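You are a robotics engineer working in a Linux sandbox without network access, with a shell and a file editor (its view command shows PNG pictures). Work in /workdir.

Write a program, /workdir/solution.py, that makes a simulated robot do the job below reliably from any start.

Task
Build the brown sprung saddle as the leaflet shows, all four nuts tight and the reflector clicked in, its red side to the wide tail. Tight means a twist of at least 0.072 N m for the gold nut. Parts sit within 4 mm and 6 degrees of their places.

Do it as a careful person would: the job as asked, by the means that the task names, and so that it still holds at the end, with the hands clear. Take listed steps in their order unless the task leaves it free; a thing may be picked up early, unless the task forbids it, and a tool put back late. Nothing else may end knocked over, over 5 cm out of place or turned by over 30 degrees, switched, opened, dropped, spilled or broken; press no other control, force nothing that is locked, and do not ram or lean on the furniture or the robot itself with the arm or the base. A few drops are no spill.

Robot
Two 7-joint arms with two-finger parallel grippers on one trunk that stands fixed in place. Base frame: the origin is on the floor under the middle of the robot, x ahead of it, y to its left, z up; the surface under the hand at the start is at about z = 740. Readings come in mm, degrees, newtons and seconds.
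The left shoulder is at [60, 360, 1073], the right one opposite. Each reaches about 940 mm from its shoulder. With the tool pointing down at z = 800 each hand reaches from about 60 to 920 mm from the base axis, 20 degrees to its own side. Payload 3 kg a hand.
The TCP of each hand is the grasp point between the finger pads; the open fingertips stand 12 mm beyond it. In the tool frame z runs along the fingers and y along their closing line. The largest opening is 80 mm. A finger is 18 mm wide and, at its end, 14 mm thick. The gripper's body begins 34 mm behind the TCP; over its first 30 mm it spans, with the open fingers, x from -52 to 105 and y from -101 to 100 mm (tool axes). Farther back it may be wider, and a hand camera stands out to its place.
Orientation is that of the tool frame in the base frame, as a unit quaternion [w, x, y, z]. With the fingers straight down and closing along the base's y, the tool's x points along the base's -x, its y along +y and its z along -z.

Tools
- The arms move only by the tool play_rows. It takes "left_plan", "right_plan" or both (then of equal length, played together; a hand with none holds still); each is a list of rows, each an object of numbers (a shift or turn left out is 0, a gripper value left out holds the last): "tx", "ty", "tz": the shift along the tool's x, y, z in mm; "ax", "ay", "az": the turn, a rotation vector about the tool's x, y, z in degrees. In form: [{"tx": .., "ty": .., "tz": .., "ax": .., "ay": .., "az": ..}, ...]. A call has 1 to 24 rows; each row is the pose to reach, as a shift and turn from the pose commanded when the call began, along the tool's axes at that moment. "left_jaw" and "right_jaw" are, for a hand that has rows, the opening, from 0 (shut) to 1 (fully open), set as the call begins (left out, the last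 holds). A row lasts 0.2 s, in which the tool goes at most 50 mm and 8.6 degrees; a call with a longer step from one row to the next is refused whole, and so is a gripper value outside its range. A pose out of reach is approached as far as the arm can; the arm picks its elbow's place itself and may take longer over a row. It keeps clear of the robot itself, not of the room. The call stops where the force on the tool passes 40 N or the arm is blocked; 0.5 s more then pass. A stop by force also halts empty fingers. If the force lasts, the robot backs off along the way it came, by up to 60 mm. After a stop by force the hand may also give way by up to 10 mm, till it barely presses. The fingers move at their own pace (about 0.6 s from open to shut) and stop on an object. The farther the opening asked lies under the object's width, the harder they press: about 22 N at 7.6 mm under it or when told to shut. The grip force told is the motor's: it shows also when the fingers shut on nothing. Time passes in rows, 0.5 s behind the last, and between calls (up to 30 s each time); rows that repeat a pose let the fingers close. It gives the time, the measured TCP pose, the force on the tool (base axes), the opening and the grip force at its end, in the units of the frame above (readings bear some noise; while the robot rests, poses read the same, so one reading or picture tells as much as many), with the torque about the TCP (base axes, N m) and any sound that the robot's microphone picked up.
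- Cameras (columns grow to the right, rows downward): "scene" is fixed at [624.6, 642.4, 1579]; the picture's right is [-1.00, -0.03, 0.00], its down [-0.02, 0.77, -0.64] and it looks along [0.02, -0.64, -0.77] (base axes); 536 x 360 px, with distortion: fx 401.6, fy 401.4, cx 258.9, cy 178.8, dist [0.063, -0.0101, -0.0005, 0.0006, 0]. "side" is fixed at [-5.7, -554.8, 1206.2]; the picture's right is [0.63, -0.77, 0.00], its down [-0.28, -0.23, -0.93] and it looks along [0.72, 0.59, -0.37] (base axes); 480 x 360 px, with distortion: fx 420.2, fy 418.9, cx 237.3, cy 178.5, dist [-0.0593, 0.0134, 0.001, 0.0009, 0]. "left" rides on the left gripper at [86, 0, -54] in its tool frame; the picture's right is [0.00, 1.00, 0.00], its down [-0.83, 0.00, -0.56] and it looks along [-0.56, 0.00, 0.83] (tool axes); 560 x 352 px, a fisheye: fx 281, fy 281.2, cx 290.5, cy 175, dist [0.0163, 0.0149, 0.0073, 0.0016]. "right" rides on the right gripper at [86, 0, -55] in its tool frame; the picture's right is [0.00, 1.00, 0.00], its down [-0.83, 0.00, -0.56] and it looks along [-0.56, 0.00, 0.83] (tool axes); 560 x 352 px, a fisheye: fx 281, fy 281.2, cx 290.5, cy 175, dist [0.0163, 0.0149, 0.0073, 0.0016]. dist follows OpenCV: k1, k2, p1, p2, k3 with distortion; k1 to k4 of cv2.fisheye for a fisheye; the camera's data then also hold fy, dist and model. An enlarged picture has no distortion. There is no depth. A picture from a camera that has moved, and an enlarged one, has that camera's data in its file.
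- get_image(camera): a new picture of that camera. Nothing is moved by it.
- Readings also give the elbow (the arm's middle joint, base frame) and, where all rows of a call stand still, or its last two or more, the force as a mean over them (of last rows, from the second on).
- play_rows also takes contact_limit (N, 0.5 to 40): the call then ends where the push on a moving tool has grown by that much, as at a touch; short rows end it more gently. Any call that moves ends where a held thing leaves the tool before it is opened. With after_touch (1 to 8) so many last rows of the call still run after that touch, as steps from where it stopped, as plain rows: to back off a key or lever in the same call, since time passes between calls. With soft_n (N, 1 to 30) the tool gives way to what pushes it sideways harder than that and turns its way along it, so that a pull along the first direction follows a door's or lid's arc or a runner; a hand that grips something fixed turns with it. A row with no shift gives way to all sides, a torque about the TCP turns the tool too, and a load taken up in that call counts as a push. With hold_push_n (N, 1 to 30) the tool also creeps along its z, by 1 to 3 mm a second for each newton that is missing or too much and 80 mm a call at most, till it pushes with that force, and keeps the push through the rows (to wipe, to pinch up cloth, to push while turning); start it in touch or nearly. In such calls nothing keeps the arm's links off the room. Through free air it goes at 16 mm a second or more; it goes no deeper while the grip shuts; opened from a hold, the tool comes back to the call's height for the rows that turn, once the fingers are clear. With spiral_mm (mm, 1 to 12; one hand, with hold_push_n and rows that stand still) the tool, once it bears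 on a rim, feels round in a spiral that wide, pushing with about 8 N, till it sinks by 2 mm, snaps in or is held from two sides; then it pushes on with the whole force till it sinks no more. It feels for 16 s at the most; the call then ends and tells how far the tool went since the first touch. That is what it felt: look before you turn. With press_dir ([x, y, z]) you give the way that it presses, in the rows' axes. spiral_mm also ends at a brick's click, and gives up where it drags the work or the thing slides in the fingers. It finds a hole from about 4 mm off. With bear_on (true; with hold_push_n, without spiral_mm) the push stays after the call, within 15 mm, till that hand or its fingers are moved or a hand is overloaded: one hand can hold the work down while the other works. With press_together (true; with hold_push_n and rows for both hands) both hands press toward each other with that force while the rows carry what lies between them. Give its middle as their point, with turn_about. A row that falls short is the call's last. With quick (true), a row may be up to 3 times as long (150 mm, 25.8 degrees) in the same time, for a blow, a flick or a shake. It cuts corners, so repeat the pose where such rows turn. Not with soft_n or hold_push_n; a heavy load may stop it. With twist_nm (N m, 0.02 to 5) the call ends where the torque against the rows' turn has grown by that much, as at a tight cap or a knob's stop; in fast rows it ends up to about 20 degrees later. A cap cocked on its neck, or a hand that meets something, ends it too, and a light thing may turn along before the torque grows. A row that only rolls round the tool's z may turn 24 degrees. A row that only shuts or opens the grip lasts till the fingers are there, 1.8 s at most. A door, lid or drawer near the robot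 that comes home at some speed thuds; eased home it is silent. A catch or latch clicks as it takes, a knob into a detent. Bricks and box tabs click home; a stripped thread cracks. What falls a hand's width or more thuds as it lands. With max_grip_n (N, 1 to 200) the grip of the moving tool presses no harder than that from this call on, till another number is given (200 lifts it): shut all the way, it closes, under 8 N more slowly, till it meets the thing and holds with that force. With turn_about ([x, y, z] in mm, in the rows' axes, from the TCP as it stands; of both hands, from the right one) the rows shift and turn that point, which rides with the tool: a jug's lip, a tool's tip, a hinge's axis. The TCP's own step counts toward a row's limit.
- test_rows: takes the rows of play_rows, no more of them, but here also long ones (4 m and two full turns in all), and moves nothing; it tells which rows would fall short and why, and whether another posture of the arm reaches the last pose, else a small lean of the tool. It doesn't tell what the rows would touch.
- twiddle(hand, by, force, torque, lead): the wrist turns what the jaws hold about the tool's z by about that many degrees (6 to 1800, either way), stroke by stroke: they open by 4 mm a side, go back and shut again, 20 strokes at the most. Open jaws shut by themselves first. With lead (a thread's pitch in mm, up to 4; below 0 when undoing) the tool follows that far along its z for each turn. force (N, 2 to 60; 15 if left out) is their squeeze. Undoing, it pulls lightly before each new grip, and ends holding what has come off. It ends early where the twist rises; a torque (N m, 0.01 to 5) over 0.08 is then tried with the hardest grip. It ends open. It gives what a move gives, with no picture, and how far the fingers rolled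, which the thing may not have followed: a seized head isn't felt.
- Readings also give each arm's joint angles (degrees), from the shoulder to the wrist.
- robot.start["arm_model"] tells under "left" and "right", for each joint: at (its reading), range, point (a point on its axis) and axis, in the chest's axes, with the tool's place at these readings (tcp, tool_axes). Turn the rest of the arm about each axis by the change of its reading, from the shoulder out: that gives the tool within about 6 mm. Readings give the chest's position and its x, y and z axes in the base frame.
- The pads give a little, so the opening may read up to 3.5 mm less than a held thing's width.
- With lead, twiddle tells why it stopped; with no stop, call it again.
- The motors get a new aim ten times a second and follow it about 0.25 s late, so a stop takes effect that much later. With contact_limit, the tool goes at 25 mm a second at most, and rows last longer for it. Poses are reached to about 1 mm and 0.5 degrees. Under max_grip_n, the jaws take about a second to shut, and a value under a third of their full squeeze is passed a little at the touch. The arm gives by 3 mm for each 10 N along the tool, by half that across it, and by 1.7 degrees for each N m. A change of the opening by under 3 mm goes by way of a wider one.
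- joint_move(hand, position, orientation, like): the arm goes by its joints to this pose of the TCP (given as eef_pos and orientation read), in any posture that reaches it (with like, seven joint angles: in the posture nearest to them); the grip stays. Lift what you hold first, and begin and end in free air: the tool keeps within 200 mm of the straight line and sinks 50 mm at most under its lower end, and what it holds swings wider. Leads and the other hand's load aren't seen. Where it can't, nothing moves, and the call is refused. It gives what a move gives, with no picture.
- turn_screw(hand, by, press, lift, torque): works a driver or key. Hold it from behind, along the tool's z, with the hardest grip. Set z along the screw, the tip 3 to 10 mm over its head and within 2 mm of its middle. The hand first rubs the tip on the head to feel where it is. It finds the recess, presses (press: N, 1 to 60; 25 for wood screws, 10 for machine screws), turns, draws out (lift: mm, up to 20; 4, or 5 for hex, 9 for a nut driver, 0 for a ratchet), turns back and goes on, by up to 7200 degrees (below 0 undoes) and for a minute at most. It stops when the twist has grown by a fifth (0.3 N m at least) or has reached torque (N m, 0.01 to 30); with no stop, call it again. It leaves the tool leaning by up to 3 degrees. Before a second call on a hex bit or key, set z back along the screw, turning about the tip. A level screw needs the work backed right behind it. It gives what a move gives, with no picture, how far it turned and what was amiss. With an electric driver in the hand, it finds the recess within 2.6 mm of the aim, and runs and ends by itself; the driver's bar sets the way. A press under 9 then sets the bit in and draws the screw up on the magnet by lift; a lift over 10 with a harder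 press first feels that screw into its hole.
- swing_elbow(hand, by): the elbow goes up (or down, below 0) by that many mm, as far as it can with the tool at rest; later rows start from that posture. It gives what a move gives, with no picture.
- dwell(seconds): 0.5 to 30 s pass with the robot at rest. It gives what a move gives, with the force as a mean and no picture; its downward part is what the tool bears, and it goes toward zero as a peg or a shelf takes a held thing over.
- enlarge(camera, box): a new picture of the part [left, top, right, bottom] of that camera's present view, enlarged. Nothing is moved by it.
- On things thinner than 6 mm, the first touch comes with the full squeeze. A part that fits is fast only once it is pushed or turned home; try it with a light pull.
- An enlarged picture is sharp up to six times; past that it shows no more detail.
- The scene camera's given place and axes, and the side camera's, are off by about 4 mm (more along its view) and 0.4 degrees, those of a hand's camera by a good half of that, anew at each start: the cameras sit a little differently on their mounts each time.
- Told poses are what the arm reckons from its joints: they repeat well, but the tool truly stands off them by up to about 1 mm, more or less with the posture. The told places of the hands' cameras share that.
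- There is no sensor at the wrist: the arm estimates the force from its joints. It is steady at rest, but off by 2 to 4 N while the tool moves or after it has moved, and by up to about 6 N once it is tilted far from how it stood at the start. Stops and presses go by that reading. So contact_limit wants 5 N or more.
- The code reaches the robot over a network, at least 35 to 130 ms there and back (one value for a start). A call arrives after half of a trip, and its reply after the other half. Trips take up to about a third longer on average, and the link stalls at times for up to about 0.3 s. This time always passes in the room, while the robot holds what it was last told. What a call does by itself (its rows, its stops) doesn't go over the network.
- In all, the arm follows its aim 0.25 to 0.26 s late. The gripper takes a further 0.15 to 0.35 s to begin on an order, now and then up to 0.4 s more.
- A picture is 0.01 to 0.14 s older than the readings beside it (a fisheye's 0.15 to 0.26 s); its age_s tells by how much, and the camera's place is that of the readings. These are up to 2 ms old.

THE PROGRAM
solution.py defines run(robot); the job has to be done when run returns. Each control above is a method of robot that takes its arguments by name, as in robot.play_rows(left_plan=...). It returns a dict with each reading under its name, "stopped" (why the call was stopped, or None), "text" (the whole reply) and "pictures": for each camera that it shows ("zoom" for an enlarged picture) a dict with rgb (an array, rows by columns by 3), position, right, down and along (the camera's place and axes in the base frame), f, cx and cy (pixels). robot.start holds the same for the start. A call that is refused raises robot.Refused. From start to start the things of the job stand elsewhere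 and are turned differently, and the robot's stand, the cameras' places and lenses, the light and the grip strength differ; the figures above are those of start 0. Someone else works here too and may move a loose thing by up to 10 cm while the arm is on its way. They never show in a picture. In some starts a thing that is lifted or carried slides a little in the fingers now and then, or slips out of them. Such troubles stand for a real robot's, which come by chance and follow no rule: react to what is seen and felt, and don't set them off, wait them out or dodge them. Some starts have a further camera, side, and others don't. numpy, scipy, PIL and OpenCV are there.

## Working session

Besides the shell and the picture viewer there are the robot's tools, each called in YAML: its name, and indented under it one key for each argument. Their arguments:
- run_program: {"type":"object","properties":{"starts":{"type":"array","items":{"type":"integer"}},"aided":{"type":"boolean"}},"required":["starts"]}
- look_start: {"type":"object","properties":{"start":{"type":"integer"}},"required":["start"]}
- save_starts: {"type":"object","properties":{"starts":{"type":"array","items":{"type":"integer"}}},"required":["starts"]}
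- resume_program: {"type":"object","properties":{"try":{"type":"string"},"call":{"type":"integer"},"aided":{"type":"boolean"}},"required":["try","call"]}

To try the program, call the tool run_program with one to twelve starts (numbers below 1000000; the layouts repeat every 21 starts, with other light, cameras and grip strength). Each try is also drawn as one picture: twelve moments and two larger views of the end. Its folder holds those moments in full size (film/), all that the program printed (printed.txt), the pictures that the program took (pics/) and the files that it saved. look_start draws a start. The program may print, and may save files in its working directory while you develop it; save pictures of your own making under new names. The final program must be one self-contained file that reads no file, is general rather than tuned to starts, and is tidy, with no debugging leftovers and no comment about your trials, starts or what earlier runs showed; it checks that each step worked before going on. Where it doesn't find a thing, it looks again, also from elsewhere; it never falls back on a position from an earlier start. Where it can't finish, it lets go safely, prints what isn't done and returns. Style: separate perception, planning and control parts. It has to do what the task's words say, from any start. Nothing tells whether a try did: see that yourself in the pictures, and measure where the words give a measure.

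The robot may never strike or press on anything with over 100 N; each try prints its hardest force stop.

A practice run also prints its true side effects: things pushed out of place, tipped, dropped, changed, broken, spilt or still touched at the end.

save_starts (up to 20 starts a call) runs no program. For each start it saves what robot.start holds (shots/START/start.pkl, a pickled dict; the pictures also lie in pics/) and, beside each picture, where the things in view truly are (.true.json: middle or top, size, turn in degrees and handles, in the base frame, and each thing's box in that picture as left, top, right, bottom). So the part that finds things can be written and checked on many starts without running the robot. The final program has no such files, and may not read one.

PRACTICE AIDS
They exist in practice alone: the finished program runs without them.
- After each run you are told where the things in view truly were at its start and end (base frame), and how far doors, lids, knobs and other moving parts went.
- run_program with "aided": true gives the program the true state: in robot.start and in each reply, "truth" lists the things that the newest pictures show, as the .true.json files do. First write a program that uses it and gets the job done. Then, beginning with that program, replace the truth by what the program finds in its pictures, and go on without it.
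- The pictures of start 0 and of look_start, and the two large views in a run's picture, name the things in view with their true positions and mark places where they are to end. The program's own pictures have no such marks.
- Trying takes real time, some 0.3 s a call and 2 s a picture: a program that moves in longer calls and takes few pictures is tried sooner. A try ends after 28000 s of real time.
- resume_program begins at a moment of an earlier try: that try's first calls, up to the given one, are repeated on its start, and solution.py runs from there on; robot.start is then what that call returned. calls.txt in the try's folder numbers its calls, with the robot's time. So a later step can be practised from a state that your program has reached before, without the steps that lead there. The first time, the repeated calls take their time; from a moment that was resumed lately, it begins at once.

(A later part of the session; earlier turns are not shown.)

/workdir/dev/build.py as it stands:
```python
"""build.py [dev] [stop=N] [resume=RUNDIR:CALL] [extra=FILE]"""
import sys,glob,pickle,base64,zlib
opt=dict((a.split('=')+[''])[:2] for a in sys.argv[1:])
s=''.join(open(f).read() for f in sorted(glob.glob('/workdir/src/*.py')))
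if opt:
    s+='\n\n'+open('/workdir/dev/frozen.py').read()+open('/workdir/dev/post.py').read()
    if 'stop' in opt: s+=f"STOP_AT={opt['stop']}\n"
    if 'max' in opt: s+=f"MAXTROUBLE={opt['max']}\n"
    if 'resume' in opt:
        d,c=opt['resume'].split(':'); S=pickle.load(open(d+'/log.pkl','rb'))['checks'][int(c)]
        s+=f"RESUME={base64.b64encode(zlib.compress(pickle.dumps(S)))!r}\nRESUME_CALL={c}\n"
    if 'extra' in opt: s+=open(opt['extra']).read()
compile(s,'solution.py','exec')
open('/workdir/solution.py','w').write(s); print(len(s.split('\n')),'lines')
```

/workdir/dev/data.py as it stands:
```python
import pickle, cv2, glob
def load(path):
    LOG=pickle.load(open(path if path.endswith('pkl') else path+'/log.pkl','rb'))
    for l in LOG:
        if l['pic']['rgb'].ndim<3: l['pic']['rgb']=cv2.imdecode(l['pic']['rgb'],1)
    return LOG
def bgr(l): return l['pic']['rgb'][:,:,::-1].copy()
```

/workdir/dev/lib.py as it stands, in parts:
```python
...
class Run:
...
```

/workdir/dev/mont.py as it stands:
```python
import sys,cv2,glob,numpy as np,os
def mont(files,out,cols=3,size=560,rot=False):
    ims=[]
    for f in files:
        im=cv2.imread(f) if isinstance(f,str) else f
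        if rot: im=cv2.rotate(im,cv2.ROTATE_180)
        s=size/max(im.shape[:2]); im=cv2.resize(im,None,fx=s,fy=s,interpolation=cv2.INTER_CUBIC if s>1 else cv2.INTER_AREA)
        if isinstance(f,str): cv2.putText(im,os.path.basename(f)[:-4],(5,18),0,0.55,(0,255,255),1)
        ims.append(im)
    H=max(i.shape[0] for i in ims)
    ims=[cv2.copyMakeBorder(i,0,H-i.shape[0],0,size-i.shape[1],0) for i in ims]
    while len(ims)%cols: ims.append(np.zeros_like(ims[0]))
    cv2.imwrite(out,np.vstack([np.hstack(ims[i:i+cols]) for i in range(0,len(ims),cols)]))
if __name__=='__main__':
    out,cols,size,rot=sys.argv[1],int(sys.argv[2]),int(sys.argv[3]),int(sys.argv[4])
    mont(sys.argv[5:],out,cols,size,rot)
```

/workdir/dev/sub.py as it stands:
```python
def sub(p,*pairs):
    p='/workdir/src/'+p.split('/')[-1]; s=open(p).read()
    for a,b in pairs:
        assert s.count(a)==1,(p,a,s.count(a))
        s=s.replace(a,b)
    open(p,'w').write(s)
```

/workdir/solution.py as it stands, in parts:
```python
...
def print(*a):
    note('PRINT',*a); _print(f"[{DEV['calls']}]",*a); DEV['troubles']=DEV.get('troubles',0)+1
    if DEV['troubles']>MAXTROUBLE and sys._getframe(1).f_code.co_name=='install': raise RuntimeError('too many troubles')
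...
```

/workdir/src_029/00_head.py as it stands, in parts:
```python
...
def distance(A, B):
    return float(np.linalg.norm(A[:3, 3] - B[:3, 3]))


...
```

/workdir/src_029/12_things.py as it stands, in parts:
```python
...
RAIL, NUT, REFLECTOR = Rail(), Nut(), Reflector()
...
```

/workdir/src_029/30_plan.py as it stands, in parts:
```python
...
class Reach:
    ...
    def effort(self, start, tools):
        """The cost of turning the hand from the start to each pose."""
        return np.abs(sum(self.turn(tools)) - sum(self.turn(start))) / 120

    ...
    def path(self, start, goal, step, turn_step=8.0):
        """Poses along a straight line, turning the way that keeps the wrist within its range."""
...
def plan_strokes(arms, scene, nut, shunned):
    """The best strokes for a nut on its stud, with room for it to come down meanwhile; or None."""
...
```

```bash
cd /workdir && grep -E "twist|screw|PRINT|plan_strokes|RESULT|jaws" runs/031_start58/dev.txt | cut -c1-170 | head -90
```

```text
[878 0s] ---- twist loosen
[878 0s] #0 plan_strokes/EXTRA 0s nut z 62.24 sweep 60 cost 6.8 right lean 7 turn 111 str 445
[885 1767s]    screw 60 step 15 got 60 T 0.02 F [-0.6, -1.8, 1.1] w 22.1 off [0.4 0.2 0.2]
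[886 1768s]    jaws 12.4 grip 21.6 F [-1.1, -2.8, 1.7] off [ 0.6 -0.   0.2]
[888 1772s]    screw 60 step 15 got 60 T -0.06 F [-0.9, -1.1, 0.8] w 22.5 off [-0.   0.6 -0.1]
[889 1774s]    jaws 12.4 grip 21.8 F [-0.4, -0.2, 1.1] off [0.4 0.2 0.1]
[891 1778s]    screw 60 step 15 got 60 T -0.13 F [0.2, -0.2, 0.8] w 22.3 off [ 0.7 -0.  -0.1]
[892 1779s]    jaws 12.4 grip 22.3 F [-0.7, -1.2, 2.1] off [ 0.2  0.2 -0.1]
[895 1785s] ---- twist test on a loose one
[895 1785s] #2 plan_strokes/EXTRA 0s nut z 62.87 sweep 60 cost 6.6 right lean 7 turn 114 str 452
[902 1794s]    jaws 12.4 grip 22.0 F [-0.7, -0.3, 2.8] off [-0.2  0.5 -0.2]
[903 1797s]    screw 24 step 3 got 24 T 0.13 F [-1.9, -1.4, 1.2] w 12.4 off [-0.1  0.6 -0.2]
[903 1797s] RESULT (24, False)
[905 1800s] ---- twist test on a loose one
[905 1800s] #4 plan_strokes/EXTRA 0s nut z 62.78 sweep 60 cost 5.2 right lean 0 turn 90 str 445
[912 1809s]    jaws 12.4 grip 22.7 F [-0.9, -0.3, 1.0] off [ 0.3  0.5 -0.6]
[913 1811s]    screw 24 step 3 got 24 T -0.05 F [-0.2, -1.0, 0.7] w 12.4 off [ 0.4  0.5 -0.6]
[913 1811s] RESULT (24, False)
[915 1815s] ---- twist [-60.   55.   62.7]
[915 1815s] #6 plan_strokes/tighten 0s nut z 62.70 sweep 60 cost 7.0 right lean 14 turn 126 str 447
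[922 1826s]    jaws 12.4 grip 22.3 F [0.3, 0.8, 1.5] off [-0.1 -0.   0.2]
[923 1829s]    screw 60 step 4 got 60 T 0.05 F [-2.3, -1.4, 2.3] w 12.4 off [0.  0.  0.3]
[925 1833s]    jaws 12.4 grip 22.1 F [1.0, 0.3, -0.4] off [-0.1 -0.   0.2]
[926 1835s]     reply ['stopped in row 8 (right hand): the torque grew by the amount asked; the commanded pose is now the measured one']  {'twist_nm': 0.2}
[926 1835s]    screw 60 step 4 got 26 T 0.23 F [-0.5, -0.3, -0.2] w 12.4 off [0. 0. 0.]
[928 1838s] #8 plan_strokes/tighten 0s nut z 62.40 sweep 60 cost 6.6 right lean 7 turn 101 str 457
[935 1848s]    jaws 12.4 grip 22.0 F [-0.7, -0.9, 3.0] off [ 0.3 -0.   0.6]
[936 1850s]    screw 24 step 3 got 24 T -0.14 F [-0.3, -0.6, 0.8] w 12.4 off [ 0.4 -0.   0.6]
[938 1853s] #10 plan_strokes/tighten 0s nut z 62.32 sweep 60 cost 9.2 right lean 0 turn 137 str 445
[945 1864s]    jaws 12.4 grip 21.8 F [-0.5, -0.7, 0.8] off [0.1 0.1 0.2]
[946 1865s]     reply ['stopped in row 4 (right hand): the torque grew by the amount asked; the commanded pose is now the measured one']  {'twist_nm': 0.2}
[946 1865s]    screw 60 step 4 got 13 T 0.1 F [-1.4, -1.1, 0.5] w 12.4 off [0. 0. 0.]
[948 1868s] #12 plan_strokes/tighten 0s nut z 62.28 sweep 60 cost 6.6 right lean 7 turn 125 str 446
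[955 1878s]    jaws 12.4 grip 21.6 F [-2.0, -0.4, 0.6] off [-0.2  1.  -0.2]
[956 1881s]    screw 24 step 3 got 24 T 0.03 F [0.8, -0.2, 0.6] w 13.4 off [ 0.1  0.7 -0.1]
[958 1884s] ---- twist [58.  33.  62.2]
[958 1884s] #14 plan_strokes/tighten 0s nut z 62.22 sweep 60 cost 4.2 right lean 0 turn 39 str 532
[965 1895s]    jaws 12.4 grip 21.9 F [-1.0, -0.2, 1.2] off [-0.1  0.   0.4]
[966 1901s]    screw 60 step 4 got 60 T -0.03 F [-2.4, -1.0, 0.9] w 13.4 off [-0.4  0.4  0.4]
[968 1904s]    jaws 13.4 grip 22.2 F [-1.1, -1.8, 1.8] off [ 0.2 -0.2  0.1]
[969 1906s]     reply ['stopped in row 6 (right hand): the torque grew by the amount asked; the commanded pose is now the measured one']  {'twist_nm': 0.2}
[969 1906s]    screw 60 step 4 got 16 T 0.09 F [-0.6, -0.2, 0.5] w 12.4 off [0. 0. 0.]
[971 1909s] #16 plan_strokes/tighten 0s nut z 61.96 sweep 60 cost 9.4 right lean 21 turn 28 str 610
[978 1918s]    jaws 12.4 grip 22.2 F [-1.3, -1.7, 0.3] off [ 0.3  0.6 -0.2]
[979 1920s]    screw 24 step 3 got 24 T -0.05 F [-2.1, -1.0, 0.2] w 13.9 off [-0.3  0.2 -0.2]
```

```bash
cd /workdir && python3 dev/build.py && (python3 -m pyflakes solution.py 2>&1 | head); awk 'length>132{print FILENAME": "FNR": "length}' src/*.py; python3 - <<'E'
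import ast,re,collections
s=open('/workdir/solution.py').read(); t=ast.parse(s)
words=collections.Counter(re.findall(r'[A-Za-z_]\w*',s))
for n in ast.walk(t):
    if isinstance(n,(ast.FunctionDef,ast.ClassDef)) and words[n.name]<2 and not n.name.startswith('__'): print('unused def',n.name)
    if isinstance(n,ast.Name) and isinstance(n.ctx,ast.Store) and words[n.id]<2: print('unused name',n.id,n.lineno)
    if isinstance(n,ast.Attribute) and isinstance(n.ctx,ast.Store) and words[n.attr]<2: print('unused attr',n.attr,n.lineno)
    if isinstance(n,ast.FunctionDef):
        body=collections.Counter(x.id for x in ast.walk(n) if isinstance(x,ast.Name) and isinstance(x.ctx,ast.Load))
        for a in n.args.args:
            if a.arg not in body and a.arg!='self': print('unused arg',n.name,a.arg)
        for x in ast.walk(n):
            if isinstance(x,ast.Name) and isinstance(x.ctx,ast.Store) and x.id not in body and x.id!='_': print('unused local',n.name,x.id)
import builtins
defined={n.name for n in ast.walk(t) if isinstance(n,(ast.FunctionDef,ast.ClassDef))}|{n.id for n in ast.walk(t) if isinstance(n,ast.Name) and isinstance(n.ctx,ast.Store)}|{a.arg for a in ast.walk(t) if isinstance(a,ast.arg)}|{(a.asname or a.name) for n in ast.walk(t) if isinstance(n,(ast.Import,ast.ImportFrom)) for a in n.names}|{n.name for n in ast.walk(t) if isinstance(n,ast.ExceptHandler)}|set(dir(builtins))
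print('undefined',{n.id for n in ast.walk(t) if isinstance(n,ast.Name)}-defined)
E
grep -n -i "start [0-9]\|trial\|debug\|earlier run\|todo" solution.py
```

```text
2121 lines
python3.13: No module named pyflakes
src/30_plan.py: 317: 133
src/30_plan.py: 417: 146
unused arg variants rest
unused arg variants rest
unused arg landmarks seat
unused arg variants rest
unused arg landmarks seat
undefined set()
```

```bash
cd /workdir && cat src/24_scene.py src/26_find.py
```

```text
def disc(radius):
    return cv2.getStructuringElement(cv2.MORPH_ELLIPSE, (2 * radius + 1, 2 * radius + 1))


class Relief:
    """A height map with a cell for each square millimetre."""

    def __init__(self, corner, heights):
        self.corner, self.heights = np.round(corner[:2]), heights.astype(np.float32)
        self._grown = {0: self.heights}

    def with_things(self, things):
        relief = Relief(self.corner, self.heights)
        for shape, at in things:
            for planes, corners in shape.bodies:
                relief._paint_body(planes @ inverse(at), carry(at, corners))
            for centre, radius in zip(carry(at, shape.wires[:, :3]), shape.wires[:, 6]):
                cells, x, y = relief._patch(centre - radius, centre + radius)
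                inside = radius ** 2 - (x - centre[0]) ** 2 - (y - centre[1]) ** 2
                np.maximum(cells, centre[2] + np.sqrt(np.abs(inside)), out=cells, where=inside > 0)
        return relief

    def _patch(self, low, high):
        i0, j0 = np.clip(np.ceil(low[:2] - self.corner).astype(int), 0, self.heights.shape)
        i1, j1 = np.clip(np.floor(high[:2] - self.corner).astype(int) + 1, 0, self.heights.shape)
        return self.heights[i0:i1, j0:j1], self.corner[0] + np.arange(i0, i1)[:, None], self.corner[1] + np.arange(j0, j1)

    def _paint_body(self, planes, corners):
        cells, x, y = self._patch(corners.min(0), corners.max(0))
        top, bottom = np.full(cells.shape, np.inf), np.full(cells.shape, -np.inf)
        for a, b, c, d in planes:
            z = -(a * x + b * y + d) / (c if abs(c) > 1e-4 else 1e-4)
            top, bottom = (np.minimum(top, z), bottom) if c >= -1e-4 else (top, np.maximum(bottom, z))
        np.maximum(cells, top, out=cells, where=top >= bottom, casting="unsafe")

    def under(self, points, within=0):
        """The greatest height within a distance of each point."""
        if within not in self._grown:
            kernel = disc(within) if within < 12 else np.ones((2 * within - 3,) * 2, np.uint8)
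            self._grown[within] = cv2.dilate(self.heights, kernel)
        i, j = (np.clip(np.rint(points[..., k] - self.corner[k]), 0, self.heights.shape[k] - 1).astype(np.int32)
                for k in (0, 1))
        return self._grown[within][i, j]


class Part:
    """A part at a pose, with how well the pictures bear that out."""

    close = False  # whether it has been seen from close by
    laid = False  # whether a hand has just laid it there

    def __init__(self, kind, at, support=1.0):
        self.kind, self.at, self.support = kind, at, support

    def merit(self):
        """The support, fit for comparing parts of different kinds."""
        return self.support * self.kind.weight


class Scene:
    """What is known of the work place."""

    def __init__(self, saddle, leaflet):
        self.board, self.saddle, self.leaflet = saddle, saddle, leaflet
        self.loose = []  # parts in the base frame
        self.fitted = []  # parts in the saddle's frame
        self.decoys = []  # what seemed to be parts from afar, but not from close by
        table = Relief(saddle[:2, 3] - (400, 600), np.full((900, 1200), saddle[2, 3] + TABLE))
        self.ground = table.with_things([(Shape(5).body(BOARD_SLAB), saddle), (SHELL, saddle)])
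        self.fixtures = self.ground.with_things([(WORK_BOARD, saddle)])

    def furniture(self):
        return [(WORK_BOARD, self.board), (SHELL, self.saddle)] + [(LEAFLET, self.leaflet)] * (self.leaflet is not None)

    def is_credible(self, part):
        """Whether a loose part is borne out nearly as well as the best ones of its kind, as many as there can be."""
        best = sorted((other.support for other in self.loose if other.kind is part.kind), reverse=True)[:self.missing(part.kind)]
        return bool(best) and part.support >= 0.75 * best[-1]

    def doubtful(self):
        return [part for part in self.loose if not self.is_credible(part)]

    def parts(self, *without):
        return ([(part.kind.bulk, part.at) for part in self.loose if part not in without]
                + [(part.kind.bulk, self.saddle @ part.at) for part in self.fitted if part not in without])

    def relief(self, *without):
        """The heights of all that may be there."""
        return self.fixtures.with_things(self.furniture()[2:] + [(STUDS_SHAPE, self.saddle)] + self.parts(*without))

    def firm_relief(self, *without):
        """The heights of all that is most likely there."""
        return self.relief(*without, *self.doubtful())

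    def relief_for(self, seat):
        """The relief for setting a part on a seat: a cap's own spring is no wider than the cap, and so not in the way."""
        return self.firm_relief(*(part for part in self.fitted if isinstance(part.kind, Spring) and distance(part.at, seat) < 25))

    def screens(self, *without):
        """What may stand between a camera and a part."""
        return self.furniture()[1:] + self.parts(*without, *self.doubtful())

    def on(self, kind, seat):
        """The part of this kind that has been put on a seat, or None."""
        return next((part for part in self.fitted if part.kind is kind and distance(part.at, seat) < 15), None)

    def at_place_of(self, part):
        """The loose parts that cannot be where they are thought to be if this one is where it is."""
        return [old for old in self.loose if distance(old.at, part.at) < 0.6 * (old.kind.radius + part.kind.radius)
                and RAIL not in {old.kind} ^ {part.kind}]

    def take_in(self, found):
        """Notes parts that have just been seen, in place of what was thought to lie there."""
        for part in sorted(found, key=lambda part: (part.close, part.support)):
            there = self.at_place_of(part)
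            firm = [old for old in there if old.close or (old.kind is part.kind and distance(old.at, part.at) < 6)]
            if part.close or all(old.support <= part.support for old in firm):
                part.close |= any(old.close and old.kind is part.kind and old.support > old.kind.sure for old in there)
                self.loose = [old for old in self.loose if old not in there] + [part]

    def fallen(self, part):
        """A guess at where a part has gone that fell from its pose."""
        return Part(part.kind, pose((*part.at[:2, 3], self.ground.under(part.at[:3, 3]))) @ part.kind.rests[0], 0.0)

    def has_too_many(self, kind):
        return sum(part.kind is kind for part in self.loose) > self.missing(kind)

    def missing(self, kind):
        """How many of a kind are not on the saddle yet."""
        return len(kind.seats) - sum(part.kind is kind for part in self.fitted)


class Chart:
    """The views laid over a piece of the ground: how yellow, dark, shiny and red each place looks."""

    HEIGHT, CELL = 14.0, 2

    def __init__(self, views, ground, centre, half, screens):
        self.corner = np.round(centre[:2] - half)
        points = np.zeros((4 * int(half[0] / 2), 4 * int(half[1] / 2), 3))
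        points[..., :2] = np.moveaxis(np.indices(points.shape[:2]), 0, -1) + self.corner
        points[..., 2] = ground.under(points) + self.HEIGHT
        self.points, coarse = points[1::self.CELL, 1::self.CELL], points[2::4, 2::4]
        sums, self.weight = dict.fromkeys((YELLOW, DARK, SHINY, RED), 0), np.zeros(self.points.shape[:2], np.float32)
        for view in views:
            seen = view.sees(coarse.reshape(-1, 3), screens).reshape(coarse.shape[:2]).astype(np.uint8)
            steep = unit(view.eye - coarse)[..., 2] ** 6 * view.f[0] / np.linalg.norm(view.eye - coarse, axis=-1)
            weight = cv2.resize(cv2.erode(seen, disc(1)) * steep, self.weight.shape[::-1], interpolation=cv2.INTER_NEAREST)
            pixels = cv2.resize(view.pixels(self.points.reshape(-1, 3)).reshape(*weight.shape, 2), points.shape[1::-1])
            blur = max(0.5, 0.4 * view.f[0] / (view.eye[2] - points[0, 0, 2]))
            self.weight += weight
            for look, amount in self._looks(view.sample(pixels, blur)).items():
                sums[look] = sums[look] + weight * amount
        self.looks = {look: (total / np.maximum(self.weight, 1e-6)).astype(np.float32) for look, total in sums.items()}

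    def _looks(self, rgb):
        def shrunk(values):
            return cv2.resize(values, self.weight.shape[::-1], interpolation=cv2.INTER_AREA)

        light = np.log(rgb[..., 1] + 15)
        yellow = shrunk(np.clip((yellowness(rgb) - 0.26) / 0.15, 0, 1))
        dark = np.clip((cv2.morphologyEx(shrunk(light), cv2.MORPH_BLACKHAT, disc(13)) - 0.3) / 0.35, 0, 1)
        dark = np.maximum(dark * np.clip((0.2 - shrunk(yellowness(rgb))) / 0.08, 0, 1),
                          shrunk(np.clip((redness(rgb) - 0.35) / 0.1, 0, 1)))  # the reflector's red face goes with its body
        tinted = np.clip((np.abs(rgb[..., 0] - rgb[..., 2]) / (rgb[..., 0] + rgb[..., 2] + 20) - 0.15) / 0.1, 0, 1)
        ridges = np.clip(cv2.morphologyEx(light, cv2.MORPH_TOPHAT, disc(3)) / 0.3 - 0.2, 0, 1)
        shine = cv2.dilate(shrunk(ridges), disc(1)) * (1 - cv2.dilate(shrunk(tinted), disc(1)))
        red = shrunk(np.clip((redness(rgb) - 0.12) / 0.1, 0, 1)) * (1 - yellow)
        return {YELLOW: yellow, DARK: dark, SHINY: shine, RED: red}

    def erase(self, things, margin, looks=(YELLOW, DARK, SHINY)):
        """Wipes out what the things themselves put on the chart."""
        blank = Relief(self.corner, np.zeros(np.array(self.weight.shape) * self.CELL))
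        covered = blank.with_things(things).under(self.points, margin) > 0
        for look in looks:
            self.looks[look][covered] = 0

    def peaks(self, look, stencils, apart, least, most):
        """The best matches of the stencils: the place of each, and its score for every stencil."""
        scores = np.array([cv2.filter2D(self.looks[look], -1, s, borderType=cv2.BORDER_REPLICATE) for s in stencils])
        best, found = scores.max(0) * (self.weight > 0), []
        while len(found) < most and best.max() > least:
            i, j = np.unravel_index(best.argmax(), best.shape)
            found.append((self.points[i, j] - self.HEIGHT * UP, scores[:, i, j]))
            cv2.circle(best, (int(j), int(i)), int(apart / self.CELL), 0, -1)
        return found


def stencil(inside, band, weight=1):
    """A filter that gives the mean over the cells inside, less the weighted mean over a band round them."""
    inside = inside.astype(np.uint8)
    around = cv2.dilate(inside, disc(band + 1)) - cv2.dilate(inside, disc(1))
    return (inside / inside.sum() - weight * around / around.sum()).astype(np.float32)


def top_view(shape, at):
    """Which cells of a chart the shape covers when it stands at the chart's middle."""
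    half = 2 * int(0.5 * np.linalg.norm(shape.corners(), axis=1).max() + 8)
    return Relief(np.full(2, -half), np.full((2 * half + 1,) * 2, -99.0)).with_things([(shape, at)]).heights[::2, ::2] > -99


@functools.lru_cache(maxsize=None)
def lies_of(kind):
    """The ways in which a kind may lie, as (number of its rest, pose, stencil)."""
    lies = [(k, spin(turn) @ rest) for k, rest in enumerate(kind.rests)
            for turn in range(0, 360, 15 if not kind.turns else 30 if abs(rest[2, 2]) < 0.5 else 360)]
    return [(k, lie, stencil(top_view(kind.bulk, lie), 3, 2 if kind.look == YELLOW else 1)) for k, lie in lies]


def best_views(views, point, screens, most=3):
    """The views that show a point best, from different places."""
    probes = point + np.vstack([ring(12, 10, 6), 15 * UP])
    worth = [view.sees(probes, screens).mean() ** 2 * view.f[0] / np.linalg.norm(view.eye - point) for view in views]
    chosen = []
    for k in np.argsort(worth)[::-1]:
        if worth[k] > 0.1 * max(worth) and all(np.linalg.norm(views[k].eye - other.eye) > 15 for other in chosen):
            chosen.append(views[k])
    return chosen[:most]


def fit_part(kind, guess, views, screens, shift, tilt, turn):
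    """Fits a part that may be off the guess by about so many mm and degrees."""
    shift = np.broadcast_to(shift, 3)
    reach = 2.4 * max(shift.max(), np.radians(max(tilt, 0 if kind.turns else turn)) * kind.radius / 2)
    fit = fit_shape(kind.shape, guess, views, [*shift, tilt, tilt, turn], reach, screens)
    return Part(kind, fit.at, kind.support(fit))


def refit(part, views, screens, move=np.eye(4)):
    return fit_part(part.kind, part.at @ move, views, screens, 2.5, part.kind.wobble / 2, part.kind.whirl / 2)


def polished(part, views, screens):
    """The best fit near a part's pose."""
    for _ in range(2):
        part = max([part] + [refit(part, views, screens, echo) for echo in part.kind.echoes], key=lambda fit: fit.support)
    return facing(part, views, screens)


def settled(part, views, screens):
    """The best fit near a part's pose, as a part of its own size or of the other one."""
    tries = [[fit_part(kind, part.at @ variant, views, screens, (4, 4, 5), kind.wobble, kind.whirl) for variant in kind.variants(0)]
             for kind in KINDS if type(kind) is type(part.kind) and kind is not part.kind]
    return max((polished(max(fits, key=Part.merit), views, screens) for fits in [[part]] + tries), key=Part.merit)


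def facing(part, views, screens=()):
    """The part, turned round if it is the reflector and the views show its red side on the other face."""
    votes = 0
    for view, side in itertools.product(views if part.kind is REFLECTOR else (), (-1, 1)):
        points = carry(part.at, block((5.5 * side,), (-16, -8, 0, 8, 16), (0, 6, 12)))
        points = points[view.sees(points, screens)]
        if len(points) and side * part.at[:3, 0] @ unit(view.eye - points[0]) > 0.15:
            votes -= side * np.sign(redness(view.sample(view.pixels(points)[None], 1)) - 0.2).sum()
    return part if votes >= 0 else Part(part.kind, part.at @ spin(180), part.support)


def is_seated(part, seat):
    askew = angle(part.at[:3, 2], seat[:3, 2]) if part.kind.turns else twist_between(part.at, seat)
    return part.support > part.kind.doubtful and distance(part.at, seat) < 3.5 and askew < 5


def guesses(kind, place, scores, eye):
    """The poses worth trying for a kind whose stencils scored so at a place that was charted from this eye."""
    lies, found, sight = lies_of(kind), [], (eye - place) / (eye - place)[2] - UP
    for rest in range(len(kind.rests)):
        ranked = sorted((k for k, lie in enumerate(lies) if lie[0] == rest), key=lambda k: -scores[k])
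        if scores[ranked[0]] > kind.runner_up * scores.max():
            found += [lies[ranked[0]][1] @ variant for variant in kind.variants(rest)]
    return [shifted(lie, place + sight * (lie[2, 3] - Chart.HEIGHT)) for lie in found]


def identify(kinds, place, scores, views, screens):
    """The part among the kinds that best explains the views of a place."""
    tries = [fit_part(kind, guess, views, screens, (4, 4, 5), kind.wobble, kind.whirl)
             for kind, score in zip(kinds, scores) for guess in guesses(kind, place, score, views[0].eye)]
    tries.sort(key=lambda part: -part.merit())
    return max((refit(part, views, screens) for part in tries[:3]), key=Part.merit)


def spot_parts(scene, views, centre, half, hunches=(), decoys=()):
    """The loose parts that the views show within a rectangle; a hunch stands unless a better part is found in its place."""
    built = [(part.kind.bulk, scene.saddle @ part.at) for part in scene.fitted]
    screens = scene.furniture()[1:] + built
    chart = Chart(views, scene.ground, centre, np.asarray(half), screens + [(WORK_BOARD, scene.board), (STUDS_SHAPE, scene.saddle)])
    chart.erase(built, 6)
    chart.erase([(Shape(6).wire(RIM.wires[:, :3], 12), scene.saddle), (STUDS_SHAPE, scene.saddle)], 2, (DARK, SHINY))
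    chart.erase([(JIG_POSTS, scene.board)], 5, [DARK])
    for decoy in decoys:
        chart.erase([(decoy.kind.bulk, decoy.at)], 6, [decoy.kind.look])
    found = []
    for group in ([LARGE_CAP, SMALL_CAP], [RAIL], [WIDE_SPRING, SLIM_SPRING], [NUT], [REFLECTOR]):
        kinds = [kind for kind in group if scene.missing(kind)]
        if not kinds:
            continue
        stencils = [[lie[2] for lie in lies_of(kind)] for kind in kinds]
        most = sum(scene.missing(kind) for kind in kinds) + kinds[0].false_peaks
        for place, scores in chart.peaks(kinds[0].look, sum(stencils, []), 1.8 * kinds[0].radius, kinds[0].faintest, most):
            near = best_views(views, place, screens)
            if not near:
                continue
            place[2] = (place[2] + scene.fixtures.under(place, 4)) / 2 if kinds != [NUT] else scene.fixtures.under(place, 8)
            part = identify(kinds, place, np.split(scores, len(kinds)), near, screens + [(p.kind.bulk, p.at) for p in found])
            if part.support > part.kind.doubtful and all(distance(part.at, other.at) > 14 for other in found):
                found.append(part)
                chart.erase([(part.kind.bulk, part.at)], 9)
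    for hunch in hunches:
        rivals = [part for part in found if distance(part.at, hunch.at) < 14]
        if hunch.support > hunch.kind.doubtful and all(hunch.merit() > part.merit() for part in rivals):
            found = [part for part in found if part not in rivals] + [hunch]
    return [facing(part, views, screens) for part in found]


def find_saddle(views, table):
    """The saddle's pose by its brown rim, or None."""
    ground = Relief(np.array([200, -500]), np.full((900, 1000), table - TABLE - 6))
    chart = Chart(views, ground, np.array([650, 0]), np.array([400, 450]), ())
    turns = [spin(turn) for turn in range(0, 360, 15)]
    rim = Shape(6).wire(RIM.wires[:, :3], 10)
    peaks = chart.peaks(RED, [stencil(top_view(rim, turn), 5) for turn in turns], 60, 0.05, 2)
    fits = [fit_shape(RIM, pose([*place[:2], table - TABLE]) @ turn, views, [10, 10, 4, 0.3, 0.3, 8], 30, tolerance=2)
            for (place, _), turn in itertools.product(peaks, turns[::2])]
    best = max(fits, key=lambda fit: fit.support, default=None)
    return pose((*best.at[:2, 3], table - TABLE)) @ spin(heading(best.at[:3, 0])) if best and best.support > 0.15 else None


def find_leaflet(views, board):
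    """The leaflet's pose, searched for beyond the saddle, or None."""
    starts = itertools.product((200, 260, 320), (-120, -40, 40, 120), (-12, 12))
    fits = [fit_shape(LEAFLET, board @ pose((x, y, TABLE), (0, 0, turn)), views, [25, 30, 2, 0.3, 0.3, 7], 60,
                      [(SHELL, board)], 2) for x, y, turn in starts]
    best = max(fits, key=lambda fit: fit.support)
    return best.at if best.support > 0.3 else None


def find_mount(views):
    """The camera's true pose on the hand, from views of the open fingers told in the tool's frame."""
    fit = fit_shape(pads_shape(WIDEST), pose(MOUNT[:3, 3]), views, [2.5, 2.5, 2.5, 0.2, 0.2, 0.2], 8, tolerance=0.12)
    return Fit(pose(MOUNT[:3, 3]) @ inverse(fit.at) @ MOUNT, fit.weights)


def near_or_far(fitted, guess, others):
    """The narrow fit about a guess, unless a wide one about any of the other guesses turns out clearly better."""
    near = fitted(guess, False)
    wide = sorted((fitted(other, True) for other in others), key=lambda fit: -fit.support)
    far = max((fitted(fit.at, False) for fit in wide[:2]), key=lambda fit: fit.support)
    return far if far.support > 1.15 * near.support else near


def fit_saddle(scene, views, play=4):
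    """The saddle's pose by its studs and socket; it may have shifted in its jig by a few times the play since it was seen."""
    screens = [(SHELL, scene.saddle), *scene.parts(*scene.doubtful())]

    def fitted(guess, wide):
        shift, rise, turn = (play, play / 2.5, 0.7 * play) if wide else (1.5, 0.7, 0.5)
        return fit_shape(STUDS_SHAPE, guess, views, [shift, shift, rise, 0.05, 0.05, turn], 2.5 * shift, screens)

    last = shifted(scene.saddle, (scene.board - scene.saddle)[2, 3] * UP)
    moves = np.vstack([np.zeros(3), ring(play, 0, 4), ring(2.2 * play, 0, 8)])
    return near_or_far(fitted, last, [shifted(last, move) for move in moves])


def fit_held(held, views):
    """The pose of the part in the fingers, where it may have slid or swivelled, from views told in the tool's frame."""
    def fitted(guess, wide):
        freedom = [4, 0.6, 4, 3, 6, 3] if wide else [1.5, 0.3, 1.5, 0.7, 2, 0.7]
        return fit_shape(held.kind.shape.before_dark, guess, views, freedom, 2.5 * freedom[0])

    moves = [pose((x, 0, z)) for x in both_ways(7) for z in (0, 7, 14)] + [pose((0, 0, z)) for z in (-7, 20)]
    moves += [pose((0, 0, z), (0, swivel, 0)) for z in (0, 10) for swivel in (-14, 14)]
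    phases = range(45, 360, 45) if isinstance(held.kind, Spring) else ()
    fit = near_or_far(fitted, held.at, [move @ held.at for move in moves] + [held.at @ spin(phase) for phase in phases])
    return facing(Part(held.kind, fit.at, fit.support), views)


def fit_placed(kind, guess, views, screens, rises=(0,)):
    """A part that has been left at a pose on the saddle, or so much higher; the saddle may have shifted under it."""
    def fitted(at, wide):
        return fit_part(kind, at, views, screens, *(((4, 4, 3), 5, 10) if wide else ((1.5, 1.5, 1), 1, 4)))

    return near_or_far(fitted, guess, [shifted(guess, rise * UP) for rise in rises])
```

```bash
cd /workdir && sed -n '315,318p;417p' src/30_plan.py
```

```text
        best = np.argsort(costs)[:30]
        parents = choices[kept[best]]
        choices = np.vstack([parents, np.clip(np.tile(parents, (15, 1)) + random.normal(0, spread, (15 * len(best), 5)), low, high)])
    best = best[rooms[0, best] > -2]
            cost = worst + 240 / sweep + 4 * (sweep < 60) + shallow + abs(lean) / 5 + 2 * arm.parked + arm.reach.effort(arm.aim, tools[first]) / 3
```

```bash
cd /workdir && python3 - <<'E'
import sys; sys.path.insert(0,'dev')
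from sub import sub
sub('30_plan.py',
('''        choices = np.vstack([parents, np.clip(np.tile(parents, (15, 1)) + random.normal(0, spread, (15 * len(best), 5)), low, high)])
''','''        children = np.tile(parents, (15, 1)) + random.normal(0, spread, (15 * len(best), 5))
        choices = np.vstack([parents, np.clip(children, low, high)])
'''),
('''            cost = worst + 240 / sweep + 4 * (sweep < 60) + shallow + abs(lean) / 5 + 2 * arm.parked + arm.reach.effort(arm.aim, tools[first]) / 3
''','''            detour = 2 * arm.parked + arm.reach.effort(arm.aim, tools[first]) / 3
            cost = worst + 240 / sweep + 4 * (sweep < 60) + shallow + abs(lean) / 5 + detour
'''))
E
sed -n 296,324p src/30_plan.py; python3 - <<'E'
import sys; sys.path.insert(0,'/workdir/dev')
from lib import *
R=Run('031_start58')
e=R[0]; print(e['f'], type(e['args']))
s=plan_strokes(*e['args']); print(s.sweep,s.cost,e['out'].cost)
E
python3 dev/build.py dev max=14
```

```text
        places = part.at[:3, 3] + np.outer((corners @ way).min() - choices[:, 3], way) + np.outer(heights, UP)
    tools[:, :3, 3] = places - np.einsum("nij,nj->ni", tools[:, :3, :3], tips)
    return tools


def best_fingertip_poses(reach, part, way, opening, hooked, relief):
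    """The roomiest poses from which a fingertip can take a part along a way, and their costs."""
    random, low, high = np.random.default_rng(0), np.array([-180, -45, -40, 3, 2]), np.array([180, 45, 40, 12, 14])
    choices = random.uniform(low, high, (20000, 5))
    for spread in (6, 3, 0):
        tools = fingertip_poses(part, way, opening, hooked, choices)
        slope = np.abs(tools[:, 2, :2]).min(1)  # a corner that sinks into the bore holds there if its steep side goes first
        holds = (tools[:, :3, 2] @ way < -0.25) & (slope > 0.15) if hooked else True
        kept = np.flatnonzero((reach.strain(tools) < NEVER) & holds)[:1000]
        if not len(kept):
            return tools[:0], np.zeros(0)
        rooms = np.array([headroom(reach, tools[kept], relief, opening, opening, berth) for berth in (-2, 2)])
        costs = (reach.strain(tools[kept]) / 3 - 2 * np.minimum(rooms[0], 2) - np.clip(rooms[1], -12, 0) / 4
                 - 15 * hooked * np.minimum(slope[kept], 0.4))
        best = np.argsort(costs)[:30]
        parents = choices[kept[best]]
        children = np.tile(parents, (15, 1)) + random.normal(0, spread, (15 * len(best), 5))
        choices = np.vstack([parents, np.clip(children, low, high)])
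    best = best[rooms[0, best] > -2]
    return tools[kept[best]], costs[best]


def plan_drag(arms, scene, part, shunned):
    """The best way to slide a part that no hand can grip to a place where one can, or toward it; or None."""
plan_strokes <class 'tuple'>
2270 lines
Traceback (most recent call last):
  File "<stdin>", line 5, in <module>
AttributeError: 'NoneType' object has no attribute 'sweep'
```

```bash
cd /workdir && python3 - <<'E'
import sys; sys.path.insert(0,'/workdir/dev')
from lib import *
R=Run('031_start58')
e=R[0]; arms,scene,nut,shunned=e['args']
print(nut in scene.fitted)
nut=min((p for p in scene.fitted if p.kind is NUT),key=lambda p:distance(p.at,nut.at))
s=plan_strokes(arms,scene,nut,shunned); print(s.sweep,s.cost,e['out'].cost)
E
```

```text
False
60 6.7950508211657805 6.7950508211657805
```

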